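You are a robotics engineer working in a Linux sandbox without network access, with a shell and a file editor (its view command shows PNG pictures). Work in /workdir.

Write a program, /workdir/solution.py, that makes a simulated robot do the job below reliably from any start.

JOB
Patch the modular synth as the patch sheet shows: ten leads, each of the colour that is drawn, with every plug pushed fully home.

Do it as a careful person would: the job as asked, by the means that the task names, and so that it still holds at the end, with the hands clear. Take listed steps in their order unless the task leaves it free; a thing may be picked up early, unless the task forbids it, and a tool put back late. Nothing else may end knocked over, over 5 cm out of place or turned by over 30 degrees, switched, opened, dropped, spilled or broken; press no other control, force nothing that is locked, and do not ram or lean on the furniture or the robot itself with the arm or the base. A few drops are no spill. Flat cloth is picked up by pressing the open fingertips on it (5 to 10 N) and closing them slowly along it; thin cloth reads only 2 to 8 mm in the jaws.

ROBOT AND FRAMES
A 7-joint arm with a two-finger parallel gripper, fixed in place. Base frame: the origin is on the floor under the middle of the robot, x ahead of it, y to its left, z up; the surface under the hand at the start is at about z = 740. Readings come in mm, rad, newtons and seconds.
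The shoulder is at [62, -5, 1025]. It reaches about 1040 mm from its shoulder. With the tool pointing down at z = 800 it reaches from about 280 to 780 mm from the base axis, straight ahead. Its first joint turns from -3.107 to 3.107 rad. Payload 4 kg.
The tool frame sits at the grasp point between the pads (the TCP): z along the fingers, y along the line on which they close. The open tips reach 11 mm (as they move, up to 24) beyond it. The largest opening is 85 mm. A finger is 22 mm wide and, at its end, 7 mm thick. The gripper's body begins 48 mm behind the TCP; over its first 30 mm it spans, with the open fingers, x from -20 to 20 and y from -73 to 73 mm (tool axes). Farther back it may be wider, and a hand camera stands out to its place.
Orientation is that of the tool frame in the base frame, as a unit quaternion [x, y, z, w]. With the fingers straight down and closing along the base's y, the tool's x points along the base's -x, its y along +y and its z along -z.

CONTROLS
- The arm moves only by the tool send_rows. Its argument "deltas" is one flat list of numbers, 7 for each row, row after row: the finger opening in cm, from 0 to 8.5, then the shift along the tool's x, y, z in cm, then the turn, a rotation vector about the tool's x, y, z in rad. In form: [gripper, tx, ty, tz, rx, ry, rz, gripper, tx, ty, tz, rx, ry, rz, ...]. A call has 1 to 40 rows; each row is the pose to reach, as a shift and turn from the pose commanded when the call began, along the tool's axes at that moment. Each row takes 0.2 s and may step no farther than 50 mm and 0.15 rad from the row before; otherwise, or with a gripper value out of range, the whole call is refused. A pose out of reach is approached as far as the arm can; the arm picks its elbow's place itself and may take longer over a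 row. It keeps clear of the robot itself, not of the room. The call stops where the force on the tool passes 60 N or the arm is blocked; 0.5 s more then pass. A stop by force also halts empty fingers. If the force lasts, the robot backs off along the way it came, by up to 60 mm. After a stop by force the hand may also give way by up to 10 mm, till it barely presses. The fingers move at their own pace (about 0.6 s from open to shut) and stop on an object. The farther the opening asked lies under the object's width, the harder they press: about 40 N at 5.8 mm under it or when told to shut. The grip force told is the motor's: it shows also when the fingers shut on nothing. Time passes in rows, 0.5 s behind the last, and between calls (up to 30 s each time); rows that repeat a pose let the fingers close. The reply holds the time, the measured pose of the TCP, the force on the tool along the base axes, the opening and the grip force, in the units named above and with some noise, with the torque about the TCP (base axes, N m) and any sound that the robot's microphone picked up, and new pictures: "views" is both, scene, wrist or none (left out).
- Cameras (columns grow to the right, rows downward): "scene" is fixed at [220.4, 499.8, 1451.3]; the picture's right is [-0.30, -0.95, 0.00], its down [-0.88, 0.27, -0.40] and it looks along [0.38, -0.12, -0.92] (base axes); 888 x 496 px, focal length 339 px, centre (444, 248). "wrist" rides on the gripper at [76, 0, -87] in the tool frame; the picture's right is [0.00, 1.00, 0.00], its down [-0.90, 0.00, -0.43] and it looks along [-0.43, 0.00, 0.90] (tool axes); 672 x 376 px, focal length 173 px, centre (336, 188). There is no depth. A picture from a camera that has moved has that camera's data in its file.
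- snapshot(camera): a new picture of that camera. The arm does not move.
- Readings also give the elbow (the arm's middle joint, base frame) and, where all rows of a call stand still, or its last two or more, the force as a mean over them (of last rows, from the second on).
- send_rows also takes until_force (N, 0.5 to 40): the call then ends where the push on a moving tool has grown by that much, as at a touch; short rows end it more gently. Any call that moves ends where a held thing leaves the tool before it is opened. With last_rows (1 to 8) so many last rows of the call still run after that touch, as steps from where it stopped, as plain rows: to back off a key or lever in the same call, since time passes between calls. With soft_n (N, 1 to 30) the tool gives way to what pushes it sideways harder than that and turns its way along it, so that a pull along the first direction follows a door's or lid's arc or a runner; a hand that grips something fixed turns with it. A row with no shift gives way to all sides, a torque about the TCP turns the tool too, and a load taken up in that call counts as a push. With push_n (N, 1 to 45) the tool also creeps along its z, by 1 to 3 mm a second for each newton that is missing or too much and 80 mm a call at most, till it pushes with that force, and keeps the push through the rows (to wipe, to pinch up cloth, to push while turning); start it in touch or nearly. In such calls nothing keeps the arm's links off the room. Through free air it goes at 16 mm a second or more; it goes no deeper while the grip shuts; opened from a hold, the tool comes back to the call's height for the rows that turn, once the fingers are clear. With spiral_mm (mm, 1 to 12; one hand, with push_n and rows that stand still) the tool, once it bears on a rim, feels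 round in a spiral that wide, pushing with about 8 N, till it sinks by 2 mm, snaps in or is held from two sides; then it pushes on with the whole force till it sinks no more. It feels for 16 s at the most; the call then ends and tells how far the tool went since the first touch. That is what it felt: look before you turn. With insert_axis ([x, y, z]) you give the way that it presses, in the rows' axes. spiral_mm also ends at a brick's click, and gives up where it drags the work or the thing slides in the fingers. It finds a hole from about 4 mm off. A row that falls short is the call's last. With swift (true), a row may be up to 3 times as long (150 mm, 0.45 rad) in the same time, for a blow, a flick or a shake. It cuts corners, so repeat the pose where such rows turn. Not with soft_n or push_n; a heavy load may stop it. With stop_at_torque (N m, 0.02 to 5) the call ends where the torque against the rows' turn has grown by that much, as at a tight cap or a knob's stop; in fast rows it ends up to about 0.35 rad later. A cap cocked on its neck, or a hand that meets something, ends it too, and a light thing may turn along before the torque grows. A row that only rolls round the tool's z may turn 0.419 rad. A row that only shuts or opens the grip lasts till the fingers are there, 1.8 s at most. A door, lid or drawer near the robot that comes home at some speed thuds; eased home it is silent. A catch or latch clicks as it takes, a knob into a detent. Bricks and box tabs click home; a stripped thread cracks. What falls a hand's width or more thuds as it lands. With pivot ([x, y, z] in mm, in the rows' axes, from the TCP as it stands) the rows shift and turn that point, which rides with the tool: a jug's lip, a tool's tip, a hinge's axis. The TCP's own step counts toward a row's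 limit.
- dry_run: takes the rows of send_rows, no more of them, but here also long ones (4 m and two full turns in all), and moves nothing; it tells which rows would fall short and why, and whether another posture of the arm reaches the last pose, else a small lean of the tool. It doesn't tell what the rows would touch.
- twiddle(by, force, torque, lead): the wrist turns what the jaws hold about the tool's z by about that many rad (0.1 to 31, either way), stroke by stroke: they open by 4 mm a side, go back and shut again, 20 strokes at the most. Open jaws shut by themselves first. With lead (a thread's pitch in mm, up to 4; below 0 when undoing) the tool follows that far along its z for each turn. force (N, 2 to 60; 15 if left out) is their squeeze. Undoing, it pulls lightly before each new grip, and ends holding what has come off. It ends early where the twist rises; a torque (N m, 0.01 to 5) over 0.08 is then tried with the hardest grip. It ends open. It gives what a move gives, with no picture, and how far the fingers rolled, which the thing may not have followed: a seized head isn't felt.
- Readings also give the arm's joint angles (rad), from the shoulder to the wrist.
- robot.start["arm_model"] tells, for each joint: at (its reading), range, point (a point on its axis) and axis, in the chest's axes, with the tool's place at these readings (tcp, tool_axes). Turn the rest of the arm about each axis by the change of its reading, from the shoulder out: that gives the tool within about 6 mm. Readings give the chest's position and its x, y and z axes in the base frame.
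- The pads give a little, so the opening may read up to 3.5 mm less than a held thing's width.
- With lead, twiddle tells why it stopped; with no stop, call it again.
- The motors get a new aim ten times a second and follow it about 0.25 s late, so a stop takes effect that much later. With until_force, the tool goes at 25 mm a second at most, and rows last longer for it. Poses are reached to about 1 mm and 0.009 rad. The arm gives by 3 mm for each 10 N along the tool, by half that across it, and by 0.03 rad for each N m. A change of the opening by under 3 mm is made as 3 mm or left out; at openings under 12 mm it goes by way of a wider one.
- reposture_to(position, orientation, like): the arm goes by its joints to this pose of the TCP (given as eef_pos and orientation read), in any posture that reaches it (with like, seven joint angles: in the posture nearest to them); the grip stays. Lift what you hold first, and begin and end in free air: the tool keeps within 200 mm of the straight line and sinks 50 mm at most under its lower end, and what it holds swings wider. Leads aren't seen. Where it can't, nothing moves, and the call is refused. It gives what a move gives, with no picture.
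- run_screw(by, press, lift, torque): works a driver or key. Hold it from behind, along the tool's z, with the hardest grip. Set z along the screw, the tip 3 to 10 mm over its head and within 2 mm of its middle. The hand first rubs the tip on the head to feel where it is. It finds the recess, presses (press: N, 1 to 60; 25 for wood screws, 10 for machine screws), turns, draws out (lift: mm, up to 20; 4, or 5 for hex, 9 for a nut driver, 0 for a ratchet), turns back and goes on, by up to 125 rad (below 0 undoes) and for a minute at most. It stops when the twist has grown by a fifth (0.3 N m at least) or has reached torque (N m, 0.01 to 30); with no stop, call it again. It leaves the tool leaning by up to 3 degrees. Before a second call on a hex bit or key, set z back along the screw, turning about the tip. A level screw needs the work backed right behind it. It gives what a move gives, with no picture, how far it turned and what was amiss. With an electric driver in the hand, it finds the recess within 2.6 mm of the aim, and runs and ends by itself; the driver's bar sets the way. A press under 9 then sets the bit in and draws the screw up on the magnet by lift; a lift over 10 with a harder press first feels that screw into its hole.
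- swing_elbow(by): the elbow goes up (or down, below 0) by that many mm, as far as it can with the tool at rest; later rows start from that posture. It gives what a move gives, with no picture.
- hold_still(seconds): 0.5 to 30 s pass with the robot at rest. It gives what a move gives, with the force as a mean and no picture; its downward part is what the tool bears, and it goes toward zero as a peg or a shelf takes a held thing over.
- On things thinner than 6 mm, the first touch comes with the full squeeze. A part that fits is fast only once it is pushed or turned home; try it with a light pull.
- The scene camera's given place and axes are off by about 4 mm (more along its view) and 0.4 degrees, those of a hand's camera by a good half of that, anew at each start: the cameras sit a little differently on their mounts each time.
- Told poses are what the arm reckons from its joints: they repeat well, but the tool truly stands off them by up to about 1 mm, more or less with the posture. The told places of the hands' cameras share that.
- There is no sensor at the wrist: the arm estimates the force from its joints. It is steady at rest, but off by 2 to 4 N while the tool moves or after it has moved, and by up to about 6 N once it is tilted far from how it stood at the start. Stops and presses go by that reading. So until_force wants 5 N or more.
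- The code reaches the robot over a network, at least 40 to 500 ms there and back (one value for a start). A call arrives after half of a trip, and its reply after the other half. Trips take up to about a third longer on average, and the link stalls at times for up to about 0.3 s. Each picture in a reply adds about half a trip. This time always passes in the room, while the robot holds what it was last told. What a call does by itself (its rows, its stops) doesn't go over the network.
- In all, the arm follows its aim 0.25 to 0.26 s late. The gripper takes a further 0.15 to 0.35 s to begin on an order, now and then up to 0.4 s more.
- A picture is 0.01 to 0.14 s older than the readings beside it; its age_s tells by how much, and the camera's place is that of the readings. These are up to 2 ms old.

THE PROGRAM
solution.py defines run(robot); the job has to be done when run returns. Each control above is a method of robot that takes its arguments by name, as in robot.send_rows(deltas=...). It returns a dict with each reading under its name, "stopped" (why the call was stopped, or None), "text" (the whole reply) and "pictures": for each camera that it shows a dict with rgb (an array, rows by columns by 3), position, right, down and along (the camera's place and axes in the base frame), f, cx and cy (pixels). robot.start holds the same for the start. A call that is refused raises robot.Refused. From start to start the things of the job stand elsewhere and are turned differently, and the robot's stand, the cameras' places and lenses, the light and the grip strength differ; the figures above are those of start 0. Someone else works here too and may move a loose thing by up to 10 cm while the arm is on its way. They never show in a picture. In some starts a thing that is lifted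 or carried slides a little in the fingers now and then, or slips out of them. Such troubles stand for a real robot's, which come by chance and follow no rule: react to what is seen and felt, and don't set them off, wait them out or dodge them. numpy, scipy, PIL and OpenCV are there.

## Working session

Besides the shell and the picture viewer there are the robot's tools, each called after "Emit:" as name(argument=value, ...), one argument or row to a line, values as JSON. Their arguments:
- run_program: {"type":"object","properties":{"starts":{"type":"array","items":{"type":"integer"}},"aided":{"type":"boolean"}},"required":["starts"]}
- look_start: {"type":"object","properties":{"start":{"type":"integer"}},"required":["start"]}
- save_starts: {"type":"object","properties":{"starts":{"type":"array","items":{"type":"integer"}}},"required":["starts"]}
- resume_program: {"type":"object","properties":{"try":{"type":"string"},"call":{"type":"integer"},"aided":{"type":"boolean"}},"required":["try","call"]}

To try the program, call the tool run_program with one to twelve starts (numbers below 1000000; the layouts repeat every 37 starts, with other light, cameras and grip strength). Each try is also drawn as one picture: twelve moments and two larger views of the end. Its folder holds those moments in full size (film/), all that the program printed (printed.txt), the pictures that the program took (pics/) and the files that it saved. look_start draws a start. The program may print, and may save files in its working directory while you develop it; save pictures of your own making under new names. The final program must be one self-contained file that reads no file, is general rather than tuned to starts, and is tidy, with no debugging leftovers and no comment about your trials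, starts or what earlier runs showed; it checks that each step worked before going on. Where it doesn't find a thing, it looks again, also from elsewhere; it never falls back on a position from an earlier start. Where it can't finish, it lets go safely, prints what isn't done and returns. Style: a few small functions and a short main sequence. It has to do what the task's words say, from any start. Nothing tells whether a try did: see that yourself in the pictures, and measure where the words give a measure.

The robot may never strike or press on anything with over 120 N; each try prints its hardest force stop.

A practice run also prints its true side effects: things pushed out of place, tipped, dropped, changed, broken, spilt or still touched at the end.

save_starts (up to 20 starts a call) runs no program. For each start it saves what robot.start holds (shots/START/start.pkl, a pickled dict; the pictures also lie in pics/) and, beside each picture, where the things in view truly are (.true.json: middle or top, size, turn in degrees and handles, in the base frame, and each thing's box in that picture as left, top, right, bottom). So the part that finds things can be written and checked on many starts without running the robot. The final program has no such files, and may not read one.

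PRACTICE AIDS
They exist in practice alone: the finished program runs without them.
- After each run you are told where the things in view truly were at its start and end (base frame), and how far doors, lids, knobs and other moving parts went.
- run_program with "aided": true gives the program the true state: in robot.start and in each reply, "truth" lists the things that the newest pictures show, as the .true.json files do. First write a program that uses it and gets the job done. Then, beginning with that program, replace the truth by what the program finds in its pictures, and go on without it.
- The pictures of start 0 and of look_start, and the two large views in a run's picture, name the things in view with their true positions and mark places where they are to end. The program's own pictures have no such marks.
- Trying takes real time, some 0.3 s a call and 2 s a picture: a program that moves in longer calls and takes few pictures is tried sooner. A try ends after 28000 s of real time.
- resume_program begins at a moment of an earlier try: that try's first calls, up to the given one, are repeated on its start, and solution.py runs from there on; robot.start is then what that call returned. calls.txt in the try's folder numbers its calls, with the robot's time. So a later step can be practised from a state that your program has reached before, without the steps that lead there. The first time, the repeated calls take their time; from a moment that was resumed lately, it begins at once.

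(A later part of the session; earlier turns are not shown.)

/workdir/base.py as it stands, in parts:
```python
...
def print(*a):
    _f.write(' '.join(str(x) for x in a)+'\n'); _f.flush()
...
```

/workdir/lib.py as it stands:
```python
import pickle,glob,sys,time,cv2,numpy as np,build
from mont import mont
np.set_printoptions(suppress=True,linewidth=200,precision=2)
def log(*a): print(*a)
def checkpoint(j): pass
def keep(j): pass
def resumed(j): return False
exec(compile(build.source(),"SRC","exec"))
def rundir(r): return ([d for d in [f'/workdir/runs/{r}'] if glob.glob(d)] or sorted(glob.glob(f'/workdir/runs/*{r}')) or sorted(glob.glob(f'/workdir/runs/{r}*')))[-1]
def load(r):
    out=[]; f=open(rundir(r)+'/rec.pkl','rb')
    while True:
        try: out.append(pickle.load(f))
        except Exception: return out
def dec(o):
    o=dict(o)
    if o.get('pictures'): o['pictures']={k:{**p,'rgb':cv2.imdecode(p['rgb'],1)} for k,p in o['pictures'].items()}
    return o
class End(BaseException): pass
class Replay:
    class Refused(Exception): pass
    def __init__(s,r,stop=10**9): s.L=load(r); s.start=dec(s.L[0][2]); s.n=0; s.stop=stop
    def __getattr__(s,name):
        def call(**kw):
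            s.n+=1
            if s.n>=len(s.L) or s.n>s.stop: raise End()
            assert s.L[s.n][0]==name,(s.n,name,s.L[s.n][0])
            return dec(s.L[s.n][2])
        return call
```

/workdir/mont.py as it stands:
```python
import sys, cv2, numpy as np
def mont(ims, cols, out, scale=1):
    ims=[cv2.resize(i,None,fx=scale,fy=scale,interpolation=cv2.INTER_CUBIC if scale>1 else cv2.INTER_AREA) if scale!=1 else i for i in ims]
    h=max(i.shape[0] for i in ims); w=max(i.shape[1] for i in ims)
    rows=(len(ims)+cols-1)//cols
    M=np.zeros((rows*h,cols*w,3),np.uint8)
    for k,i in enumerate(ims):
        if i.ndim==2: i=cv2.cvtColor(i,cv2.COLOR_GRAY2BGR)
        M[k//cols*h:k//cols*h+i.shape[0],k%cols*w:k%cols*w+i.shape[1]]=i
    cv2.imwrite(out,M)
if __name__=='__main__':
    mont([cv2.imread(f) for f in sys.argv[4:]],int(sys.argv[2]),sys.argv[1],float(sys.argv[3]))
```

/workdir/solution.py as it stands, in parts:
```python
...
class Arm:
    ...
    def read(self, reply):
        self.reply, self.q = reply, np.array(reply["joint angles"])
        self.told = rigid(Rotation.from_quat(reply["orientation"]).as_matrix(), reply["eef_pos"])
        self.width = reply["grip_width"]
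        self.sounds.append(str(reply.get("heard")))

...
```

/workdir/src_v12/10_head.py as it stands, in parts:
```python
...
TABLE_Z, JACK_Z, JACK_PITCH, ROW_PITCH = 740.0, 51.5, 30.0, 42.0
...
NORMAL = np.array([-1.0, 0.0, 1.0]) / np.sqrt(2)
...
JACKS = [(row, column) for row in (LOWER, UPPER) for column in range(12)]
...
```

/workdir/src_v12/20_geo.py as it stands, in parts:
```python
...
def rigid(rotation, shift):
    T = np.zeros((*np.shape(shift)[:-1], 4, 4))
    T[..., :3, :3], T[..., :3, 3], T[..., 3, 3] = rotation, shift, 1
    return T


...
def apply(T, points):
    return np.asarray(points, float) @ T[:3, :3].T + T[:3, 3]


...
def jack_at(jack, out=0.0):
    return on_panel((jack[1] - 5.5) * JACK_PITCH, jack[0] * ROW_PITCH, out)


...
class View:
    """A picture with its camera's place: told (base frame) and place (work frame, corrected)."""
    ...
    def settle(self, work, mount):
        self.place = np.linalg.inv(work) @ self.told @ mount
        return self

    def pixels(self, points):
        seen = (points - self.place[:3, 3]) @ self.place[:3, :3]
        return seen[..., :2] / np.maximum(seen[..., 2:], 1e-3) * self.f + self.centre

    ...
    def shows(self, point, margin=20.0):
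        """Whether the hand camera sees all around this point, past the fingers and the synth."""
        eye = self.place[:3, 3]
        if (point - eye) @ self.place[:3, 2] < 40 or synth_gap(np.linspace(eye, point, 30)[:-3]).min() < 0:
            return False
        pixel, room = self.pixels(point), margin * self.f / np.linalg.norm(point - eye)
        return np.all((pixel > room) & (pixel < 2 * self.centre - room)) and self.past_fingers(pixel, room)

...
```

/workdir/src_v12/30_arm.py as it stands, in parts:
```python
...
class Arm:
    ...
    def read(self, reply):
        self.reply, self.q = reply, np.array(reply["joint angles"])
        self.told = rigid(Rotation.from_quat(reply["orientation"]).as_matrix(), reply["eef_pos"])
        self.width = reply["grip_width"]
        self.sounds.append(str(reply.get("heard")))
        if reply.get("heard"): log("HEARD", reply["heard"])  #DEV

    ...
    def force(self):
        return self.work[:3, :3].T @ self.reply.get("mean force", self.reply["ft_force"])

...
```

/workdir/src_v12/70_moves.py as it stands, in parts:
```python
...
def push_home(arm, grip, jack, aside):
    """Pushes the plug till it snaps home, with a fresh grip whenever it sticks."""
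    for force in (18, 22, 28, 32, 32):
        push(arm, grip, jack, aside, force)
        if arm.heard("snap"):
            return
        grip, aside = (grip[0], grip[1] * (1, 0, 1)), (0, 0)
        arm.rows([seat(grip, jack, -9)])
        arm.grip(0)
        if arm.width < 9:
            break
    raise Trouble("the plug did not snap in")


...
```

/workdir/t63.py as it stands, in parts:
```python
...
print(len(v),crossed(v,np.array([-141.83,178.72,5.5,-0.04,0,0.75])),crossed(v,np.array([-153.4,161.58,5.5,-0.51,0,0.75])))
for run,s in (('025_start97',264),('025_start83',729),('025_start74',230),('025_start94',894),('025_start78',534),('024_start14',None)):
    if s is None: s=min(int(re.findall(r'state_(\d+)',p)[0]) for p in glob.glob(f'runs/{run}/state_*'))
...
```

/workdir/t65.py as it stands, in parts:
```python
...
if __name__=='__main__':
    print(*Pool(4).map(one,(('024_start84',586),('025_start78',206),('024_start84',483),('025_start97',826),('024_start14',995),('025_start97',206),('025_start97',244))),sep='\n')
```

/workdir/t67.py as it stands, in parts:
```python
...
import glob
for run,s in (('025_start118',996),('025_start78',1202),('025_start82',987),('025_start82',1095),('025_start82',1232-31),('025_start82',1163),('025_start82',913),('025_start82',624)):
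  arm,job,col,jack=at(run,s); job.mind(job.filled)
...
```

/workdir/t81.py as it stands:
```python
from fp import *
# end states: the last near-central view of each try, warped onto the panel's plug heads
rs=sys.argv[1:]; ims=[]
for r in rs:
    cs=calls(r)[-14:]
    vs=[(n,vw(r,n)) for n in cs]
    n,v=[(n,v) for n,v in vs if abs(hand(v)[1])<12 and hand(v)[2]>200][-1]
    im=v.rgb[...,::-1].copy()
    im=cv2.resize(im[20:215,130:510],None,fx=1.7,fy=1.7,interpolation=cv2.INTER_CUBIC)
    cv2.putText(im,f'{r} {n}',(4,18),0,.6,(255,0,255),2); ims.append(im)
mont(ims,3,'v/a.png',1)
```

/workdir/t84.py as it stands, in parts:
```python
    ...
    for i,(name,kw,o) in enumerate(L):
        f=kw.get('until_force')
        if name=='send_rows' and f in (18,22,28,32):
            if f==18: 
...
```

```bash
cd /workdir; show(){ echo "== $1"; awk -v a=$2 -v b=$3 '{n=substr($1,2)+0; if (substr($1,1,1)=="[" && n>=a && n<=b) print}' runs/$1/dbg.txt | grep -E "STEP|TROUBLE|EMPTY|DONE|WRIG|regrasp|push|SHIFT" | cut -c1-150 | head -16; }; show 025_start118 980 1150; show 025_start78 1200 1420;  show 025_start94 1450 1700; show 025_start74 960 1060; for r in 025_start118 025_start78 025_start94 025_start74; do tail -2 runs/$r/dbg.txt | cut -c1-100; done
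cat > t85.py <<'E'
from lib import *
ims=[]
for r,c in [('025_start74',1023),('024_start14',1230),('024_start14',1543),('024_start93',381),('025_start118',1104),('034_start131',1482),('025_start118',1039),('025_start78',1264),('025_start94',1512)]:
    L=load(r); sts=sorted((int(f.split('_')[-1][:-4]),f) for f in glob.glob(f'runs/{r}/state_*.pkl'))
    st=pickle.load(open([f for n,f in sts if n<=c][-1],'rb'))[1]
    o=L[c][2]; T=np.linalg.inv(st['work'])@rigid(Rotation.from_quat(o['orientation']).as_matrix(),o['eef_pos'])
    jack=min(JACKS,key=lambda j:np.linalg.norm(jack_at(j,20)-apply(T,(0,0,15))))
    print(r,c,jack,[(L[i][1].get('until_force'),round(float((np.linalg.inv(st['work'])@np.r_[L[i][2]['eef_pos'],1])[:3]@NORMAL-JACK_Z*NORMAL[2]),1),round(float(np.linalg.norm(L[i][2]['ft_force'])))) for i in range(c-22,c+8) if L[i][0]=='send_rows' and L[i][1].get('until_force')])
    vs=[View(dec(L[i][2])['pictures']['wrist']).settle(st['work'],st['mount']) for i in range(c,min(c+45,len(L))) if (L[i][2].get('pictures') or {}).get('wrist')][:7]
    P=jack_at(jack,8); vs=sorted([v for v in vs if v.shows(P,8)],key=lambda v:np.linalg.norm(P-v.place[:3,3]))[:2]
    for v in vs:
        d=np.linalg.norm(P-v.place[:3,3]); x,y=v.pixels(P).round().astype(int); w=int(45*173/d*1.3)
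        im=cv2.resize(np.pad(v.rgb[...,::-1],((200,200),(200,200),(0,0)))[y+200-w:y+200+w,x+200-w:x+200+w],(300,300),interpolation=cv2.INTER_CUBIC)
        cv2.putText(im,f'{r} {c} {jack}',(4,18),0,.5,(255,0,255),1); ims.append(im)
mont(ims,6,'v/a.png',1)
E
python3 t85.py
```

```text
== 025_start118
[981 2252s 2207r] push [ 0.91 -0.55 15.14] 5.0 snap 10.8
[996 2279s 2234r] STEP red (0, 10) [ 1.1   0.61 -0.51  1.39  0.42  1.13 -0.96]
[1019 2356s 2319r] push [ 0.5  -0.22 10.53] 5.9 None 10.8
[1024 2364s 2339r] push [ 0.24  0.69 10.51] 6.0 None 10.8
[1029 2372s 2359r] push [-0.28  0.11 10.78] 6.6 None 10.8
[1034 2382s 2385r] push [-0.27  0.81 10.67] 7.2 None 10.8
[1039 2391s 2413r] push [-0.05  0.83 10.62] 6.3 None 10.8
[1043 2396s 2430r] TROUBLE the plug did not snap in
[1075 2468s 2537r] STEP red (0, 10) [ 1.46  0.55  0.11  1.41  0.03  1.07 -0.65]
[1094 2526s 2620r] push [-0.34 -0.25 11.09] 2.5 None 10.8
[1099 2534s 2644r] push [-0.19  0.18 12.3 ] 5.0 None 10.8
[1104 2543s 2674r] push [-0.55 -0.57 11.44] 4.4 snap 10.8
[1119 2571s 2711r] STEP red (1, 8) [ 1.55  0.56  0.26  1.42 -0.06  1.06 -0.59]
[1142 2639s 2835r] push [ 0.38 -0.01 14.42] 2.0 snap 10.8
== 025_start78
[1202 2628s 2780r] STEP red (0, 10) [ 1.07  0.52 -0.25  1.49  0.23  1.03 -0.61]
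[1244 2745s 3000r] push [0.11 2.   9.29] 5.1 None 10.8
[1249 2753s 3024r] push [-1.51  1.71  9.93] 7.8 None 10.8
[1254 2762s 3050r] push [-0.84 -0.15  9.98] 8.6 None 10.8
[1259 2771s 3073r] push [-0.76 -0.13 10.73] 10.0 None 10.8
[1264 2781s 3098r] push [-0.82  0.32 11.76] 7.7 None 10.8
[1268 2786s 3110r] TROUBLE the plug did not snap in
[1292 2814s 3136r] STEP red (0, 10) [ 0.97  0.55 -0.41  1.48  0.33  1.05 -0.68]
[1311 2867s 3210r] push [-0.51  0.32 16.01] 21.5 snap 10.8
[1327 2895s 3233r] STEP red (1, 8) [ 0.94  0.55 -0.46  1.49  0.35  1.05 -0.7 ]
[1340 2937s 3259r] regrasp [ 0.28  0.   13.92] 2.4
[1358 2972s 3305r] STEP red (1, 8) [ 1.44  0.52  0.34  1.5  -0.13  1.02 -0.31]
[1371 3005s 3331r] regrasp [18.   -0.   45.77] 2.0
[1389 3040s 3373r] STEP red (1, 8) [ 0.15  0.94  0.51  0.72 -0.51  1.47  0.96]
[1412 3103s 3457r] push [-0.98 -0.06  8.3 ] 3.6 None 11.2
[1417 3112s 3476r] push [-0.33  0.42 16.38] 3.7 snap 10.8
== 025_start94
[1456 2918s 3377r] STEP red (0, 10) [ 1.18  0.76 -0.44  1.11  0.41  1.25 -0.87]
[1492 3017s 3510r] push [-0.16 -1.57  6.53] 6.5 None 10.9
[1497 3024s 3527r] push [-0.44  1.58 10.83] 5.6 None 11.2
[1502 3032s 3543r] push [-0.44  0.7  10.76] 4.3 None 11.2
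[1507 3040s 3560r] push [ 0.03  1.26 10.64] 6.2 None 10.9
[1512 3048s 3579r] push [-0.26  0.21 11.08] 4.6 None 11.2
[1516 3053s 3590r] TROUBLE the plug did not snap in
[1548 3104s 3663r] STEP red (0, 10) [ 1.59  0.73  0.42  1.13 -0.22  1.22 -0.48]
[1570 3162s 3722r] push [ 0.88 -0.84 14.85] 4.0 snap 10.9
[1586 3187s 3743r] STEP red (1, 8) [ 1.44  0.71  0.11  1.13  0.01  1.19 -0.62]
[1599 3230s 3774r] regrasp [19.99 -0.   14.74] 2.4
[1617 3260s 3816r] STEP red (1, 8) [ 1.37  0.71 -0.04  1.13  0.12  1.19 -0.69]
[1632 3296s 3845r] regrasp [-5.39 -1.06 21.96] 10.9
[1655 3339s 3890r] STEP red (1, 8) [ 1.36  0.72 -0.04  1.12  0.12  1.2  -0.69]
[1676 3407s 3958r] push [-0.56 -1.11 14.35] 4.8 snap 10.9
[1692 3432s 3974r] STEP green (0, 11) [ 0.2   0.71  0.11  1.12 -0.17  1.2   0.68]
== 025_start74
[965 1977s 2066r] push [-0.28 -0.49 14.19] 5.0 snap 10.8
[980 2000s 2083r] STEP green (1, 6) [ 1.44  0.8   0.38  0.99 -0.21  1.26 -0.37]
[1003 2058s 2164r] push [ 1.19 -0.35 11.54] 2.4 None 10.8
[1008 2065s 2175r] push [0.92 0.01 8.13] 8.5 None 10.8
[1013 2073s 2185r] push [ 0.51  0.71 11.34] 7.1 None 10.8
[1018 2082s 2204r] push [ 0.54  0.95 19.33] 5.2 None 10.8
[1023 2091s 2222r] push [ 0.14 -0.34 16.58] 0.6 snap 10.8
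[1039 2115s 2249r] STEP blue (1, 9) [ 0.11  0.99 -0.22  0.58  0.11  1.46  0.53]
[1269 2941s 3208r] fit [ 0.09  0.01 -0.    0.  ] 9 0.07
[1269 2941s 3210r] DONE
[1601 3576s 3943r] fit [ 0.23  0.13 -0.    0.17] 12 0.22
[1601 3576s 3945r] DONE
[1807 3684s 4253r] fit [ 0.26 -0.03  0.    0.  ] 10 0.07
[1807 3684s 4254r] DONE
[1273 2667s 3000r] fit [ 0.3  -0.02  0.    0.  ] 13 0.15
[1273 2667s 3002r] DONE
025_start74 1023 (1, 6) [(9, 46.9, 3), (9, 37.0, 5), (18, 32.2, 3), (22, 35.5, 9), (28, 32.6, 7), (32, 24.7, 5), (32, 27.4, 1), (9, 154.4, 2)]
024_start14 1230 (1, 4) [(6, 115.1, 3), (9, 136.5, 4), (9, 139.4, 4), (9, 122.0, 2), (9, 68.7, 4), (9, 47.7, 3), (9, 37.4, 8), (18, 30.1, 5), (22, 32.1, 6), (28, 30.5, 5), (9, 155.4, 3)]
024_start14 1543 (1, 9) [(9, 111.9, 4), (9, 109.3, 2), (9, 61.7, 3), (9, 40.7, 2), (9, 34.7, 2), (9, 40.3, 3), (9, 35.3, 5), (9, 40.6, 3), (9, 30.4, 5), (18, 27.5, 4), (22, 22.1, 3), (28, 25.2, 5), (9, 147.8, 4)]
024_start93 381 (1, 0) [(9, 84.7, 2), (9, 141.5, 3), (9, 69.6, 2), (9, 48.6, 2), (9, 41.8, 1), (9, 48.3, 2), (9, 42.9, 1), (9, 48.1, 2), (9, 38.4, 5), (18, 35.5, 2), (22, 31.8, 1), (28, 27.3, 23), (9, 153.8, 2)]
025_start118 1104 (0, 10) [(6, 40.8, 3), (9, 102.1, 3), (9, 141.6, 3), (9, 85.0, 3), (9, 43.6, 3), (9, 33.6, 9), (18, 28.8, 5), (22, 27.9, 7), (28, 28.4, 7), (9, 169.1, 2)]
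034_start131 1482 (1, 7) [(9, 80.3, 2), (9, 132.4, 1), (9, 114.7, 1), (9, 68.9, 3), (9, 48.0, 3), (9, 40.4, 1), (9, 45.6, 2), (9, 41.4, 2), (9, 45.8, 1), (9, 37.2, 7), (18, 33.9, 4), (22, 30.3, 5), (28, 23.9, 26), (9, 146.3, 2), (9, 178.8, 2)]
025_start118 1039 (0, 10) [(9, 42.9, 2), (9, 33.0, 9), (18, 27.9, 8), (22, 28.2, 8), (28, 27.8, 8), (32, 27.8, 8), (32, 28.0, 8), (9, 56.9, 4), (9, 214.6, 2)]
025_start78 1264 (0, 10) [(9, 43.9, 3), (9, 35.0, 9), (18, 31.2, 6), (22, 30.5, 8), (28, 30.2, 9), (32, 29.6, 10), (32, 28.7, 8), (9, 58.4, 4)]
025_start94 1512 (0, 10) [(9, 44.3, 1), (9, 36.0, 4), (18, 33.5, 7), (22, 29.5, 6), (28, 29.3, 5), (32, 29.5, 6), (32, 29.0, 6), (9, 59.4, 2), (9, 108.6, 2)]
```

View /workdir/v/a.png

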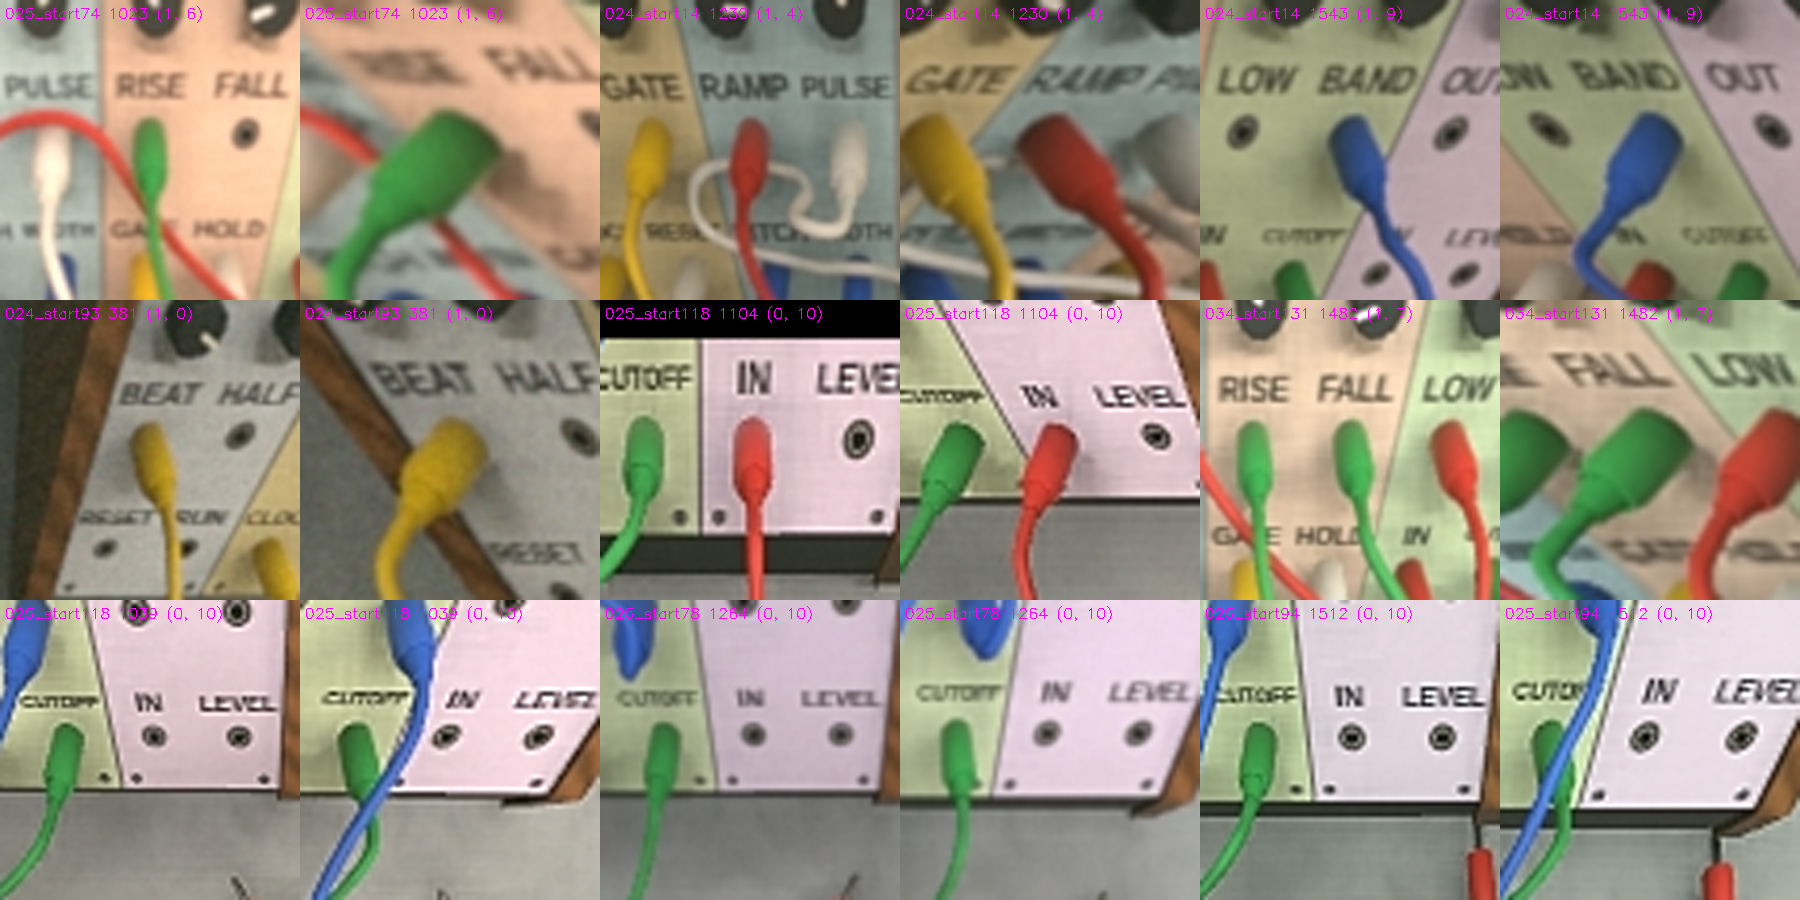

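```bash
cd /workdir; python3 - <<'E'
p='src/70_moves.py'; s=open(p).read()
a='''    """Pushes the plug till it snaps home, with a fresh grip whenever it sticks."""
    for force in (18, 22, 28, 32, 32):'''
b='''    """Pushes the plug till it snaps home, with a fresh grip whenever it sticks; not so hard as to force it onto a cord."""
    for force in (18, 22, 28):'''
assert s.count(a)==1; open(p,'w').write(s.replace(a,b))
E
python3 build.py final; cp solution.py final_v13.py; diff final_v12.py final_v13.py; for d in runs/040_*; do echo $d $(stat -c %y $d/pics/000_scene.png | cut -c12-19) $(stat -c %y $d/pics/002_wrist.png | cut -c12-19) $(stat -c %y $d/calls.txt | cut -c12-19); done; nproc
```

```text
1263,1264c1263,1264
<     """Pushes the plug till it snaps home, with a fresh grip whenever it sticks."""
<     for force in (18, 22, 28, 32, 32):
---
>     """Pushes the plug till it snaps home, with a fresh grip whenever it sticks; not so hard as to force it onto a cord."""
>     for force in (18, 22, 28):
runs/040_start222 00:00:00 00:00:00 00:00:00
runs/040_start223 00:00:00 00:00:00 00:00:00
runs/040_start227 00:00:00 00:00:00 00:00:00
runs/040_start229 00:00:00 00:00:00 00:00:00
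runs/040_start234 00:00:00 00:00:00 00:00:00
runs/040_start238 00:00:00 00:00:00 00:00:00
runs/040_start243 00:00:00 00:00:00 00:00:00
runs/040_start245 00:00:00 00:00:00 00:00:00
runs/040_start258 00:00:00 00:00:00 00:00:00
runs/040_start270 00:00:00 00:00:00 00:00:00
2
```

Emit:
run_program(
  starts=[298,300,302,304,309,313,316,324,329],
)

```text
start 298: the program ran to its end; ended at 2361 s after 1116 calls; force stops 0; side effects: none; picture: runs/041_start298/film.png
truly, at the start (base frame, mm): yellow patch lead middle [365.0, 370.0, 743.0]; yellow patch plug middle [414.0, 451.0, 745.0], turned 138.0 degrees; yellow patch plug middle [439.0, 428.0, 745.0], turned 138.0 degrees; blue patch lead middle [516.0, 232.0, 743.0]; blue patch plug middle [569.0, 309.0, 745.0], turned 135.0 degrees; blue patch plug middle [593.0, 285.0, 745.0], turned 135.0 degrees; yellow patch lead middle [193.0, 561.0, 743.0]; yellow patch plug middle [273.0, 610.0, 745.0], turned 111.0 degrees; yellow patch plug middle [285.0, 578.0, 745.0], turned 111.0 degrees; red patch lead middle [367.0, 754.0, 743.0]; green patch lead middle [431.0, 220.0, 744.0]; green patch plug middle [445.0, 317.0, 746.0], turned 162.0 degrees; green patch plug middle [494.0, 290.0, 745.0], turned 152.0 degrees; green patch lead middle [326.0, 434.0, 743.0]; green patch plug middle [383.0, 509.0, 745.0], turned 132.0 degrees; green patch plug middle [406.0, 484.0, 745.0], turned 132.0 degrees
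truly, at the end (base frame, mm): yellow patch lead middle [365.0, 547.0, 854.0]; blue patch lead middle [406.0, 504.0, 849.0]; blue patch plug middle [476.0, 513.0, 798.0], turned 132.0 degrees; yellow patch lead middle [438.0, 473.0, 841.0]; yellow patch plug middle [518.0, 470.0, 798.0], turned 123.0 degrees; red patch lead middle [520.0, 385.0, 844.0]; red patch plug middle [601.0, 383.0, 798.0], turned -84.0 degrees; red patch plug middle [581.0, 447.0, 827.0], turned -29.0 degrees; green patch lead middle [503.0, 407.0, 842.0]; green patch plug middle [580.0, 405.0, 798.0], turned 135.0 degrees; green patch plug middle [540.0, 490.0, 827.0], turned 102.0 degrees; green patch lead middle [540.0, 375.0, 850.0]; green patch plug middle [622.0, 362.0, 798.0], turned 138.0 degrees; green patch plug middle [561.0, 469.0, 828.0], turned 102.0 degrees; red patch lead middle [474.0, 440.0, 838.0]; red patch plug middle [560.0, 427.0, 798.0], turned 142.0 degrees

start 300: the program ran to its end; ended at 3474 s after 1449 calls; force stops 0; side effects: none; picture: runs/041_start300/film.png
truly, at the start (base frame, mm): yellow patch lead middle [318.0, 271.0, 743.0]; yellow patch plug middle [375.0, 346.0, 745.0], turned 133.0 degrees; yellow patch plug middle [398.0, 321.0, 745.0], turned 133.0 degrees; blue patch lead middle [455.0, 105.0, 743.0]; blue patch plug middle [513.0, 179.0, 745.0], turned 132.0 degrees; blue patch plug middle [535.0, 153.0, 745.0], turned 132.0 degrees; yellow patch lead middle [207.0, 389.0, 743.0]; yellow patch plug middle [216.0, 484.0, 745.0], turned 166.0 degrees; yellow patch plug middle [247.0, 473.0, 745.0], turned 164.0 degrees; red patch lead middle [417.0, 673.0, 743.0]; red patch plug middle [328.0, 643.0, 745.0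], turned 119.0 degrees; red patch plug middle [344.0, 614.0, 745.0], turned 119.0 degrees; green patch lead middle [426.0, 165.0, 743.0]; green patch plug middle [478.0, 243.0, 745.0], turned 136.0 degrees; green patch plug middle [502.0, 220.0, 745.0], turned 136.0 degrees; green patch lead middle [278.0, 324.0, 743.0]
truly, at the end (base frame, mm): yellow patch lead middle [341.0, 439.0, 838.0]; blue patch lead middle [388.0, 393.0, 850.0]; blue patch plug middle [457.0, 404.0, 798.0], turned 131.0 degrees; yellow patch lead middle [432.0, 347.0, 844.0]; yellow patch plug middle [500.0, 361.0, 798.0], turned 130.0 degrees; red patch lead middle [509.0, 274.0, 840.0]; red patch plug middle [563.0, 339.0, 827.0], turned -100.0 degrees; red patch plug middle [584.0, 276.0, 798.0], turned -72.0 degrees; green patch lead middle [490.0, 296.0, 842.0]; green patch plug middle [521.0, 382.0, 827.0], turned -75.0 degrees; green patch plug middle [563.0, 297.0, 798.0], turned -33.0 degrees; green patch lead middle [521.0, 266.0, 844.0]; green patch plug middle [606.0, 255.0, 798.0], turned 139.0 degrees; green patch plug middle [542.0, 361.0, 827.0], turned 104.0 degrees; red patch lead middle [457.0, 324.0, 842.0]; red patch plug middle [542.0, 319.0, 798.0], turned 136.0 degrees

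start 302: the program ran to its end; ended at 3738 s after 1596 calls; force stops 0; side effects: none; picture: runs/041_start302/film.png
truly, at the start (base frame, mm): yellow patch lead middle [357.0, 397.0, 743.0]; yellow patch plug middle [423.0, 465.0, 745.0], turned 125.0 degrees; yellow patch plug middle [442.0, 437.0, 745.0], turned 125.0 degrees; blue patch lead middle [503.0, 219.0, 743.0]; blue patch plug middle [551.0, 300.0, 745.0], turned 139.0 degrees; blue patch plug middle [577.0, 277.0, 745.0], turned 139.0 degrees; yellow patch lead middle [186.0, 499.0, 743.0]; yellow patch plug middle [242.0, 576.0, 745.0], turned 154.0 degrees; red patch lead middle [369.0, 688.0, 743.0]; red patch plug middle [290.0, 638.0, 745.0], turned 133.0 degrees; red patch plug middle [313.0, 613.0, 745.0], turned 133.0 degrees; green patch lead middle [463.0, 288.0, 743.0]; green patch plug middle [517.0, 364.0, 745.0], turned 134.0 degrees; green patch plug middle [541.0, 340.0, 745.0], turned 134.0 degrees; green patch lead middle [305.0, 418.0, 743.0]; green patch plug middle [358.0, 496.0, 745.0], turned 135.0 degrees
truly, at the end (base frame, mm): yellow patch lead middle [369.0, 542.0, 852.0]; yellow patch plug middle [440.0, 552.0, 798.0], turned 132.0 degrees; yellow patch plug middle [420.0, 615.0, 828.0], turned 117.0 degrees; blue patch lead middle [411.0, 500.0, 849.0]; blue patch plug middle [482.0, 508.0, 798.0], turned 129.0 degrees; blue patch plug middle [462.0, 572.0, 827.0], turned 90.0 degrees; yellow patch lead middle [446.0, 467.0, 848.0]; yellow patch plug middle [523.0, 465.0, 798.0], turned 130.0 degrees; yellow patch plug middle [482.0, 550.0, 827.0], turned 106.0 degrees; red patch lead middle [551.0, 353.0, 778.0]; red patch plug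 middle [606.0, 378.0, 798.0], turned -97.0 degrees; red patch plug middle [626.0, 294.0, 746.0], turned -141.0 degrees; green patch lead middle [517.0, 391.0, 837.0]; green patch plug middle [585.0, 400.0, 798.0], turned 152.0 degrees; green patch plug middle [545.0, 485.0, 827.0], turned 99.0 degrees; green patch lead middle [785.0, 58.0, 743.0]
Not done (too many tries at one jack); jacks (row, column) still empty: [(1, 8), (0, 11), (1, 7)]

start 304: the program ran to its end; ended at 3401 s after 1614 calls; force stops 0; side effects: none; picture: runs/041_start304/film.png
truly, at the start (base frame, mm): yellow patch lead middle [363.0, 53.0, 743.0]; yellow patch plug middle [456.0, 72.0, 745.0], turned 91.0 degrees; yellow patch plug middle [457.0, 38.0, 745.0], turned 91.0 degrees; blue patch lead middle [292.0, -143.0, 743.0]; blue patch plug middle [384.0, -126.0, 745.0], turned 92.0 degrees; blue patch plug middle [385.0, -160.0, 745.0], turned 89.0 degrees; yellow patch lead middle [357.0, 306.0, 743.0]; yellow patch plug middle [448.0, 332.0, 745.0], turned 95.0 degrees; yellow patch plug middle [451.0, 298.0, 745.0], turned 95.0 degrees; red patch lead middle [626.0, 305.0, 743.0]; red patch plug middle [534.0, 324.0, 745.0], turned 89.0 degrees; red patch plug middle [533.0, 290.0, 745.0], turned 89.0 degrees; green patch lead middle [364.0, -99.0, 743.0]; green patch plug middle [453.0, -68.0, 745.0], turned 98.0 degrees; green patch plug middle [458.0, -102.0, 745.0], turned 99.0 degrees; green patch lead middle [354.0, 112.0, 743.0]
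truly, at the end (base frame, mm): yellow patch lead middle [480.0, 167.0, 855.0]; blue patch lead middle [476.0, 108.0, 845.0]; blue patch plug middle [530.0, 60.0, 798.0], turned 83.0 degrees; yellow patch lead middle [475.0, 60.0, 826.0]; yellow patch plug middle [526.0, 1.0, 798.0], turned 55.0 degrees; red patch lead middle [465.0, -74.0, 847.0]; red patch plug middle [518.0, -119.0, 798.0], turned 55.0 degrees; red patch plug middle [551.0, -61.0, 827.0], turned 63.0 degrees; green patch lead middle [491.0, -17.0, 845.0]; green patch plug middle [556.0, -2.0, 827.0], turned -2.0 degrees; green patch plug middle [520.0, -89.0, 798.0], turned 91.0 degrees; green patch lead middle [464.0, -82.0, 840.0]; green patch plug middle [516.0, -149.0, 798.0], turned 91.0 degrees; green patch plug middle [554.0, -32.0, 827.0], turned 71.0 degrees; red patch lead middle [478.0, 15.0, 834.0]; red patch plug middle [522.0, -59.0, 798.0], turned 87.0 degrees

start 309: the program ran to its end; ended at 2429 s after 1182 calls; force stops 0; side effects: none; picture: runs/041_start309/film.png
truly, at the start (base frame, mm): yellow patch lead middle [178.0, 404.0, 743.0]; yellow patch plug middle [231.0, 481.0, 745.0], turned 135.0 degrees; yellow patch plug middle [255.0, 457.0, 745.0], turned 135.0 degrees; blue patch lead middle [280.0, 215.0, 744.0]; blue patch plug middle [344.0, 287.0, 745.0], turned 132.0 degrees; blue patch plug middle [359.0, 259.0, 745.0], turned 132.0 degrees; yellow patch lead middle [11.0, 603.0, 743.0]; yellow patch plug middle [90.0, 655.0, 745.0], turned 113.0 degrees; yellow patch plug middle [103.0, 624.0, 745.0], turned 113.0 degrees; red patch lead middle [292.0, 782.0, 743.0]; red patch plug middle [203.0, 756.0, 745.0], turned 115.0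 degrees; red patch plug middle [217.0, 725.0, 745.0], turned 115.0 degrees; green patch lead middle [257.0, 261.0, 743.0]; green patch plug middle [298.0, 345.0, 745.0], turned 145.0 degrees; green patch plug middle [325.0, 325.0, 745.0], turned 145.0 degrees; green patch lead middle [119.0, 445.0, 747.0]
truly, at the end (base frame, mm): yellow patch lead middle [184.0, 547.0, 854.0]; yellow patch plug middle [253.0, 564.0, 798.0], turned 137.0 degrees; yellow patch plug middle [226.0, 625.0, 827.0], turned 122.0 degrees; blue patch lead middle [230.0, 509.0, 850.0]; blue patch plug middle [299.0, 526.0, 798.0], turned 136.0 degrees; blue patch plug middle [272.0, 587.0, 827.0], turned 115.0 degrees; yellow patch lead middle [264.0, 485.0, 837.0]; yellow patch plug middle [345.0, 487.0, 798.0], turned 100.0 degrees; yellow patch plug middle [295.0, 567.0, 827.0], turned 115.0 degrees; red patch lead middle [363.0, 389.0, 834.0]; red patch plug middle [438.0, 410.0, 798.0], turned -67.0 degrees; red patch plug middle [410.0, 471.0, 827.0], turned -3.0 degrees; green patch lead middle [332.0, 435.0, 832.0]; green patch plug middle [364.0, 510.0, 827.0], turned -121.0 degrees; green patch plug middle [414.0, 430.0, 798.0], turned 139.0 degrees; green patch lead middle [373.0, 400.0, 836.0]

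start 313: the program ran to its end; ended at 3744 s after 1828 calls; force stops 0; side effects: none; picture: runs/041_start313/film.png
truly, at the start (base frame, mm): yellow patch lead middle [202.0, 338.0, 743.0]; yellow patch plug middle [246.0, 421.0, 745.0], turned 142.0 degrees; yellow patch plug middle [273.0, 400.0, 745.0], turned 142.0 degrees; blue patch lead middle [329.0, 167.0, 743.0]; blue patch plug middle [376.0, 248.0, 745.0], turned 139.0 degrees; blue patch plug middle [402.0, 226.0, 745.0], turned 139.0 degrees; yellow patch lead middle [20.0, 451.0, 743.0]; yellow patch plug middle [65.0, 534.0, 745.0], turned 141.0 degrees; yellow patch plug middle [91.0, 512.0, 745.0], turned 141.0 degrees; red patch lead middle [223.0, 791.0, 743.0]; red patch plug middle [180.0, 708.0, 745.0], turned 163.0 degrees; red patch plug middle [212.0, 698.0, 745.0], turned 163.0 degrees; green patch lead middle [320.0, 244.0, 743.0]; green patch plug middle [355.0, 331.0, 745.0], turned 147.0 degrees; green patch plug middle [384.0, 313.0, 745.0], turned 147.0 degrees; green patch lead middle [149.0, 396.0, 743.0]
truly, at the end (base frame, mm): yellow patch lead middle [197.0, 529.0, 856.0]; yellow patch plug middle [266.0, 537.0, 798.0], turned 131.0 degrees; yellow patch plug middle [248.0, 601.0, 827.0], turned 118.0 degrees; blue patch lead middle [236.0, 486.0, 847.0]; blue patch plug middle [307.0, 493.0, 798.0], turned 128.0 degrees; blue patch plug middle [289.0, 557.0, 827.0], turned 94.0 degrees; yellow patch lead middle [268.0, 454.0, 837.0]; yellow patch plug middle [347.0, 449.0, 798.0], turned 136.0 degrees; yellow patch plug middle [309.0, 535.0, 827.0], turned 106.0 degrees; red patch lead middle [352.0, 362.0, 834.0]; red patch plug middle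 [428.0, 360.0, 798.0], turned -60.0 degrees; red patch plug middle [410.0, 424.0, 827.0], turned 17.0 degrees; green patch lead middle [328.0, 392.0, 841.0]; green patch plug middle [369.0, 468.0, 827.0], turned -107.0 degrees; green patch plug middle [408.0, 382.0, 798.0], turned 132.0 degrees; green patch lead middle [359.0, 358.0, 833.0]

start 316: the program ran to its end; ended at 1586 s after 1004 calls; force stops 0; side effects: patch yellow a on the floor; patch yellow b on the floor; picture: runs/041_start316/film.png
truly, at the start (base frame, mm): yellow patch lead middle [281.0, 387.0, 743.0]; yellow patch plug middle [348.0, 453.0, 745.0], turned 124.0 degrees; yellow patch plug middle [367.0, 424.0, 745.0], turned 124.0 degrees; blue patch lead middle [401.0, 214.0, 743.0]; blue patch plug middle [469.0, 280.0, 745.0], turned 126.0 degrees; blue patch plug middle [486.0, 252.0, 745.0], turned 123.0 degrees; yellow patch lead middle [102.0, 429.0, 743.0]; yellow patch plug middle [115.0, 523.0, 746.0], turned 161.0 degrees; yellow patch plug middle [154.0, 509.0, 746.0], turned 159.0 degrees; red patch lead middle [250.0, 775.0, 743.0]; green patch lead middle [370.0, 267.0, 743.0]; green patch plug middle [424.0, 343.0, 745.0], turned 134.0 degrees; green patch plug middle [449.0, 320.0, 745.0], turned 134.0 degrees; green patch lead middle [193.0, 404.0, 743.0]; green patch plug middle [263.0, 467.0, 745.0], turned 122.0 degrees; green patch plug middle [281.0, 438.0, 745.0], turned 122.0 degrees
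truly, at the end (base frame, mm): yellow patch lead middle [285.0, 537.0, 852.0]; blue patch lead middle [326.0, 493.0, 850.0]; blue patch plug middle [396.0, 501.0, 798.0], turned 132.0 degrees; yellow patch lead middle [-16.0, 523.0, 18.0]; yellow patch plug middle [103.0, 540.0, 6.0], turned -100.0 degrees; red patch lead middle [744.0, 85.0, 744.0]; red patch plug middle [658.0, -35.0, 747.0], turned 143.0 degrees; red patch plug middle [878.0, 151.0, 745.0], turned -64.0 degrees; green patch lead middle [700.0, 104.0, 743.0]; green patch plug middle [825.0, 169.0, 746.0], turned 119.0 degrees; green patch plug middle [645.0, -27.0, 746.0], turned -19.0 degrees; green patch lead middle [805.0, 11.0, 745.0]; green patch plug middle [678.0, -61.0, 748.0], turned -62.0 degrees; green patch plug middle [883.0, 136.0, 745.0], turned 147.0 degrees; red patch lead middle [721.0, 58.0, 747.0]; red patch plug middle [597.0, 23.0, 748.0], turned -74.0 degrees
Not done (too many tries at one jack); jacks (row, column) still empty: [(0, 6), (1, 3), (0, 7), (1, 5), (0, 8), (1, 4), (0, 9), (1, 6), (1, 9), (0, 10), (1, 8), (0, 11), (1, 7)]

start 324: the program ran to its end; ended at 2778 s after 1166 calls; force stops 0; side effects: none; picture: runs/041_start324/film.png
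truly, at the start (base frame, mm): yellow patch lead middle [351.0, 341.0, 743.0]; yellow patch plug middle [396.0, 424.0, 745.0], turned 141.0 degrees; yellow patch plug middle [422.0, 402.0, 745.0], turned 141.0 degrees; blue patch lead middle [488.0, 218.0, 743.0]; blue patch plug middle [547.0, 295.0, 745.0], turned 136.0 degrees; blue patch plug middle [563.0, 267.0, 745.0], turned 133.0 degrees; yellow patch lead middle [141.0, 464.0, 743.0]; yellow patch plug middle [202.0, 537.0, 745.0], turned 128.0 degrees; yellow patch plug middle [224.0, 508.0, 746.0], turned 130.0 degrees; red patch lead middle [420.0, 758.0, 743.0]; red patch plug middle [350.0, 698.0, 745.0], turned 137.0 degrees; red patch plug middle [375.0, 675.0, 745.0], turned 137.0 degrees; green patch lead middle [427.0, 227.0, 743.0]; green patch plug middle [466.0, 312.0, 745.0], turned 145.0 degrees; green patch plug middle [494.0, 293.0, 745.0], turned 145.0 degrees; green patch lead middle [268.0, 401.0, 743.0]
truly, at the end (base frame, mm): yellow patch lead middle [374.0, 538.0, 852.0]; yellow patch plug middle [444.0, 551.0, 798.0], turned 134.0 degrees; yellow patch plug middle [420.0, 614.0, 827.0], turned 123.0 degrees; blue patch lead middle [419.0, 497.0, 851.0]; blue patch plug middle [488.0, 511.0, 798.0], turned 135.0 degrees; blue patch plug middle [464.0, 573.0, 827.0], turned 112.0 degrees; yellow patch lead middle [456.0, 465.0, 849.0]; yellow patch plug middle [532.0, 470.0, 798.0], turned 153.0 degrees; yellow patch plug middle [486.0, 553.0, 827.0], turned 104.0 degrees; red patch lead middle [547.0, 384.0, 849.0]; red patch plug middle [596.0, 451.0, 827.0], turned -82.0 degrees; red patch plug middle [620.0, 388.0, 798.0], turned -77.0 degrees; green patch lead middle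 [520.0, 406.0, 843.0]; green patch plug middle [598.0, 409.0, 798.0], turned 137.0 degrees; green patch plug middle [552.0, 491.0, 827.0], turned 132.0 degrees; green patch lead middle [554.0, 381.0, 844.0]

start 329: the program ran to its end; ended at 3352 s after 1558 calls; force stops 0; side effects: none; picture: runs/041_start329/film.png
truly, at the start (base frame, mm): yellow patch lead middle [310.0, 406.0, 743.0]; yellow patch plug middle [366.0, 482.0, 745.0], turned 133.0 degrees; yellow patch plug middle [389.0, 457.0, 745.0], turned 133.0 degrees; blue patch lead middle [482.0, 261.0, 743.0]; blue patch plug middle [524.0, 344.0, 745.0], turned 143.0 degrees; blue patch plug middle [551.0, 324.0, 745.0], turned 143.0 degrees; yellow patch lead middle [160.0, 535.0, 743.0]; yellow patch plug middle [215.0, 613.0, 745.0], turned 135.0 degrees; yellow patch plug middle [238.0, 588.0, 745.0], turned 135.0 degrees; red patch lead middle [332.0, 767.0, 743.0]; red patch plug middle [267.0, 699.0, 745.0], turned 146.0 degrees; red patch plug middle [295.0, 680.0, 745.0], turned 146.0 degrees; green patch lead middle [411.0, 292.0, 743.0]; green patch plug middle [456.0, 374.0, 745.0], turned 140.0 degrees; green patch plug middle [482.0, 352.0, 745.0], turned 140.0 degrees; green patch lead middle [274.0, 446.0, 743.0]
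truly, at the end (base frame, mm): yellow patch lead middle [314.0, 575.0, 854.0]; blue patch lead middle [356.0, 534.0, 851.0]; blue patch plug middle [426.0, 543.0, 798.0], turned 131.0 degrees; yellow patch lead middle [399.0, 496.0, 830.0]; yellow patch plug middle [468.0, 500.0, 798.0], turned 132.0 degrees; red patch lead middle [476.0, 421.0, 831.0]; red patch plug middle [552.0, 415.0, 798.0], turned -62.0 degrees; red patch plug middle [532.0, 479.0, 827.0], turned -20.0 degrees; green patch lead middle [451.0, 443.0, 834.0]; green patch plug middle [531.0, 437.0, 798.0], turned 134.0 degrees; green patch plug middle [489.0, 521.0, 827.0], turned 100.0 degrees; green patch lead middle [490.0, 406.0, 842.0]; green patch plug middle [574.0, 394.0, 798.0], turned 138.0 degrees; green patch plug middle [510.0, 500.0, 827.0], turned 105.0 degrees; red patch lead middle [435.0, 477.0, 820.0]; red patch plug middle [510.0, 458.0, 798.0], turned 101.0 degrees
```

```bash
cd /workdir; timeout 100 python3 fp.py 041_start302 1020 1700 | cut -c1-120 | tr '\n' '|' | cut -c1-6000
```

```text
fit [ 0.89  0.33 -0.34 -0.   -0.44 -1.38 -1.33  0.   -0.   -0.  ] 128 0.11|1021 . 1024 [-175. -179.   82. -119.    0.   42.]|1026 [-200. -164.   77. -119.   23.   42.]|1029 [-149. -192.   76. -119.  -23.   43.]|1036 [-172. -173.   78. -119.    0.   48.]|1050 . 1052 . 1054 . 1056 . 1058 . 1060 . 1064 [-163.  -30.   84. -100.   -0.   40.]|1066 [-193.  -26.   79. -100.   23.   40.]|1074 [-165.  -34.   86.  -99.   -0.   37.]|1093 . 1095 . 1097 . 1099 . 1102 . 1104 . 1107 [-192. -519.   99.  -19.    0.   12.]|1109 [-203. -550.   92.  -19.   23.   12.]|1111 [-181. -487.   92.  -20.  -23.   12.]|1130 . 1132 . 1134 . 1136 . 1138 . 1140 . 1143 [-154. -386.   92. -115.   -0.   32.]|1145 [-183. -371.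   86. -115.   23.   32.]|1148 [-138. -393.   90. -115.  -13.   32.]|1158 [-110. -386.  282. -117.   -0.   34.]|1171 . 1173 . 1175 . 1177 . 1179 . 1181 . 1184 [ -93. -145.   89. -118.    0.  -27.]|1186 [-120. -130.   83. -119.   23.  -27.]|1189 [ -66. -161.   83. -118.  -23.  -26.]|1204 . 1206 . 1208 . 1210 . 1212 . 1214 . 1217 [ -83. -168.   95. -122.    0.    1.]|1219 [ -99. -158.   93. -122.   13.    1.]|1221 [ -67. -179.   92. -122.  -12.    0.]|1236 . 1238 . 1240 . 1243 . 1245 . 1247 . 1250 [ -70. -175.   95. -111.   -0.    9.]|1252 [-101. -163.   89. -111.   23.    9.]|1254 [ -52. -181.   93. -110.  -13.    9.]|1268 . 1270 . 1272 . 1274 . 1276 . 1278 . 1281 [ -82. -166.   95. -123.   -0.   13.]|1283 [-111. -147.   88. -124.   23.   13.]|1285 [ -67. -176.   93. -123.  -13.   13.]|1300 . 1302 . 1304 . 1306 . 1308 . 1310 . 1313 [ -65. -186.   95. -104.   -0.    8.]|1315 [ -84. -181.   93. -104.   13.    8.]|1317 [ -47. -190.   92. -104.  -13.    8.]|1331 . 1333 . 1336 . 1338 . 1340 . 1342 . 1345 [ -72. -183.   95. -113.   -0.    9.]|1347 [-104. -169.   89. -113.   23.    9.]|1349 [ -54. -190.   92. -112.  -13.    9.]|1363 . 1365 . 1367 . 1369 . 1371 . 1373 . 1376 [ -66. -182.   95. -106.   -0.    9.]|1378 [ -84. -177.   94. -106.   12.    9.]|1380 [ -47. -188.   93. -106.  -13.    9.]|1395 . 1397 . 1399 . 1401 . 1403 . 1405 . 1408 [ -51. -185.   95.  -95.   -0.    8.]|1410 [ -70. -183.   93.  -95.   12.    8.]|1412 [ -33. -187.   93.  -96.  -13.    8.]|1426 . 1428 . 1430 . 1432 . 1434 . 1436 . 1440 [ -46. -192.   96.  -91.   -0.    3.]|1442 [ -65. -192.   94.  -91.   12.    3.]|1456 . 1458 . 1460 . 1462 . 1464 . 1466 . 1469 [ -55. -186.   95.  -99.   -0.    8.]|1471 [ -74. -183.   93.  -99.   12.    8.]|1473 [ -37. -189.   93.  -99.  -13.    8.]|1487 . 1489 . 1491 . 1494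 . 1496 . 1498 . 1501 [ -48. -189.   96.  -93.   -0.    6.]|1503 [ -67. -187.   95.  -93.   12.    6.]|1517 . 1519 . 1521 . 1523 . 1525 . 1527 . 1530 [ -58. -162.   89. -108.   -0.   33.]|1532 [ -74. -156.   87. -108.   12.   33.]|1546 . 1548 . 1551 . 1553 . 1555 . 1557 . 1560 [ -55. -194.   95.  -99.   -0.    8.]|1562 [ -74. -191.   93.  -99.   13.    8.]|1564 [ -36. -197.   93.  -99.  -13.    8.]|1578 . 1580 . 1582 . 1584 . 1586 . 1588 . 1591 [ -53. -196.   95.  -98.   -0.    8.]|1593 [ -72. -193.   93.  -98.   12.    8.]|1607 . 1609 . 1612 . 1614 . 1616 . 1618 . 1621 [ -51. -195.   95.  -96.   -0.    8.]|1623 [ -70. -193.   94.  -96.   12.    8.]|1637 . 1639 . 1641 . 1643 . 1645 . 1647 . 1650 [ -49. -198.   95.  -94.   -0.    6.]|1652 [ -67. -197.   93.  -94.   12.    6.]|1666 . 1668 . 1670 . 1672 . 1675 . 1677 . |
```

```bash
cd /workdir; timeout 100 python3 t81.py 041_start{298,300,302,304,309,313,324,329} 2>&1 | grep -v fit; cp v/a.png v/ends41.png
```

```text
(no output)
```

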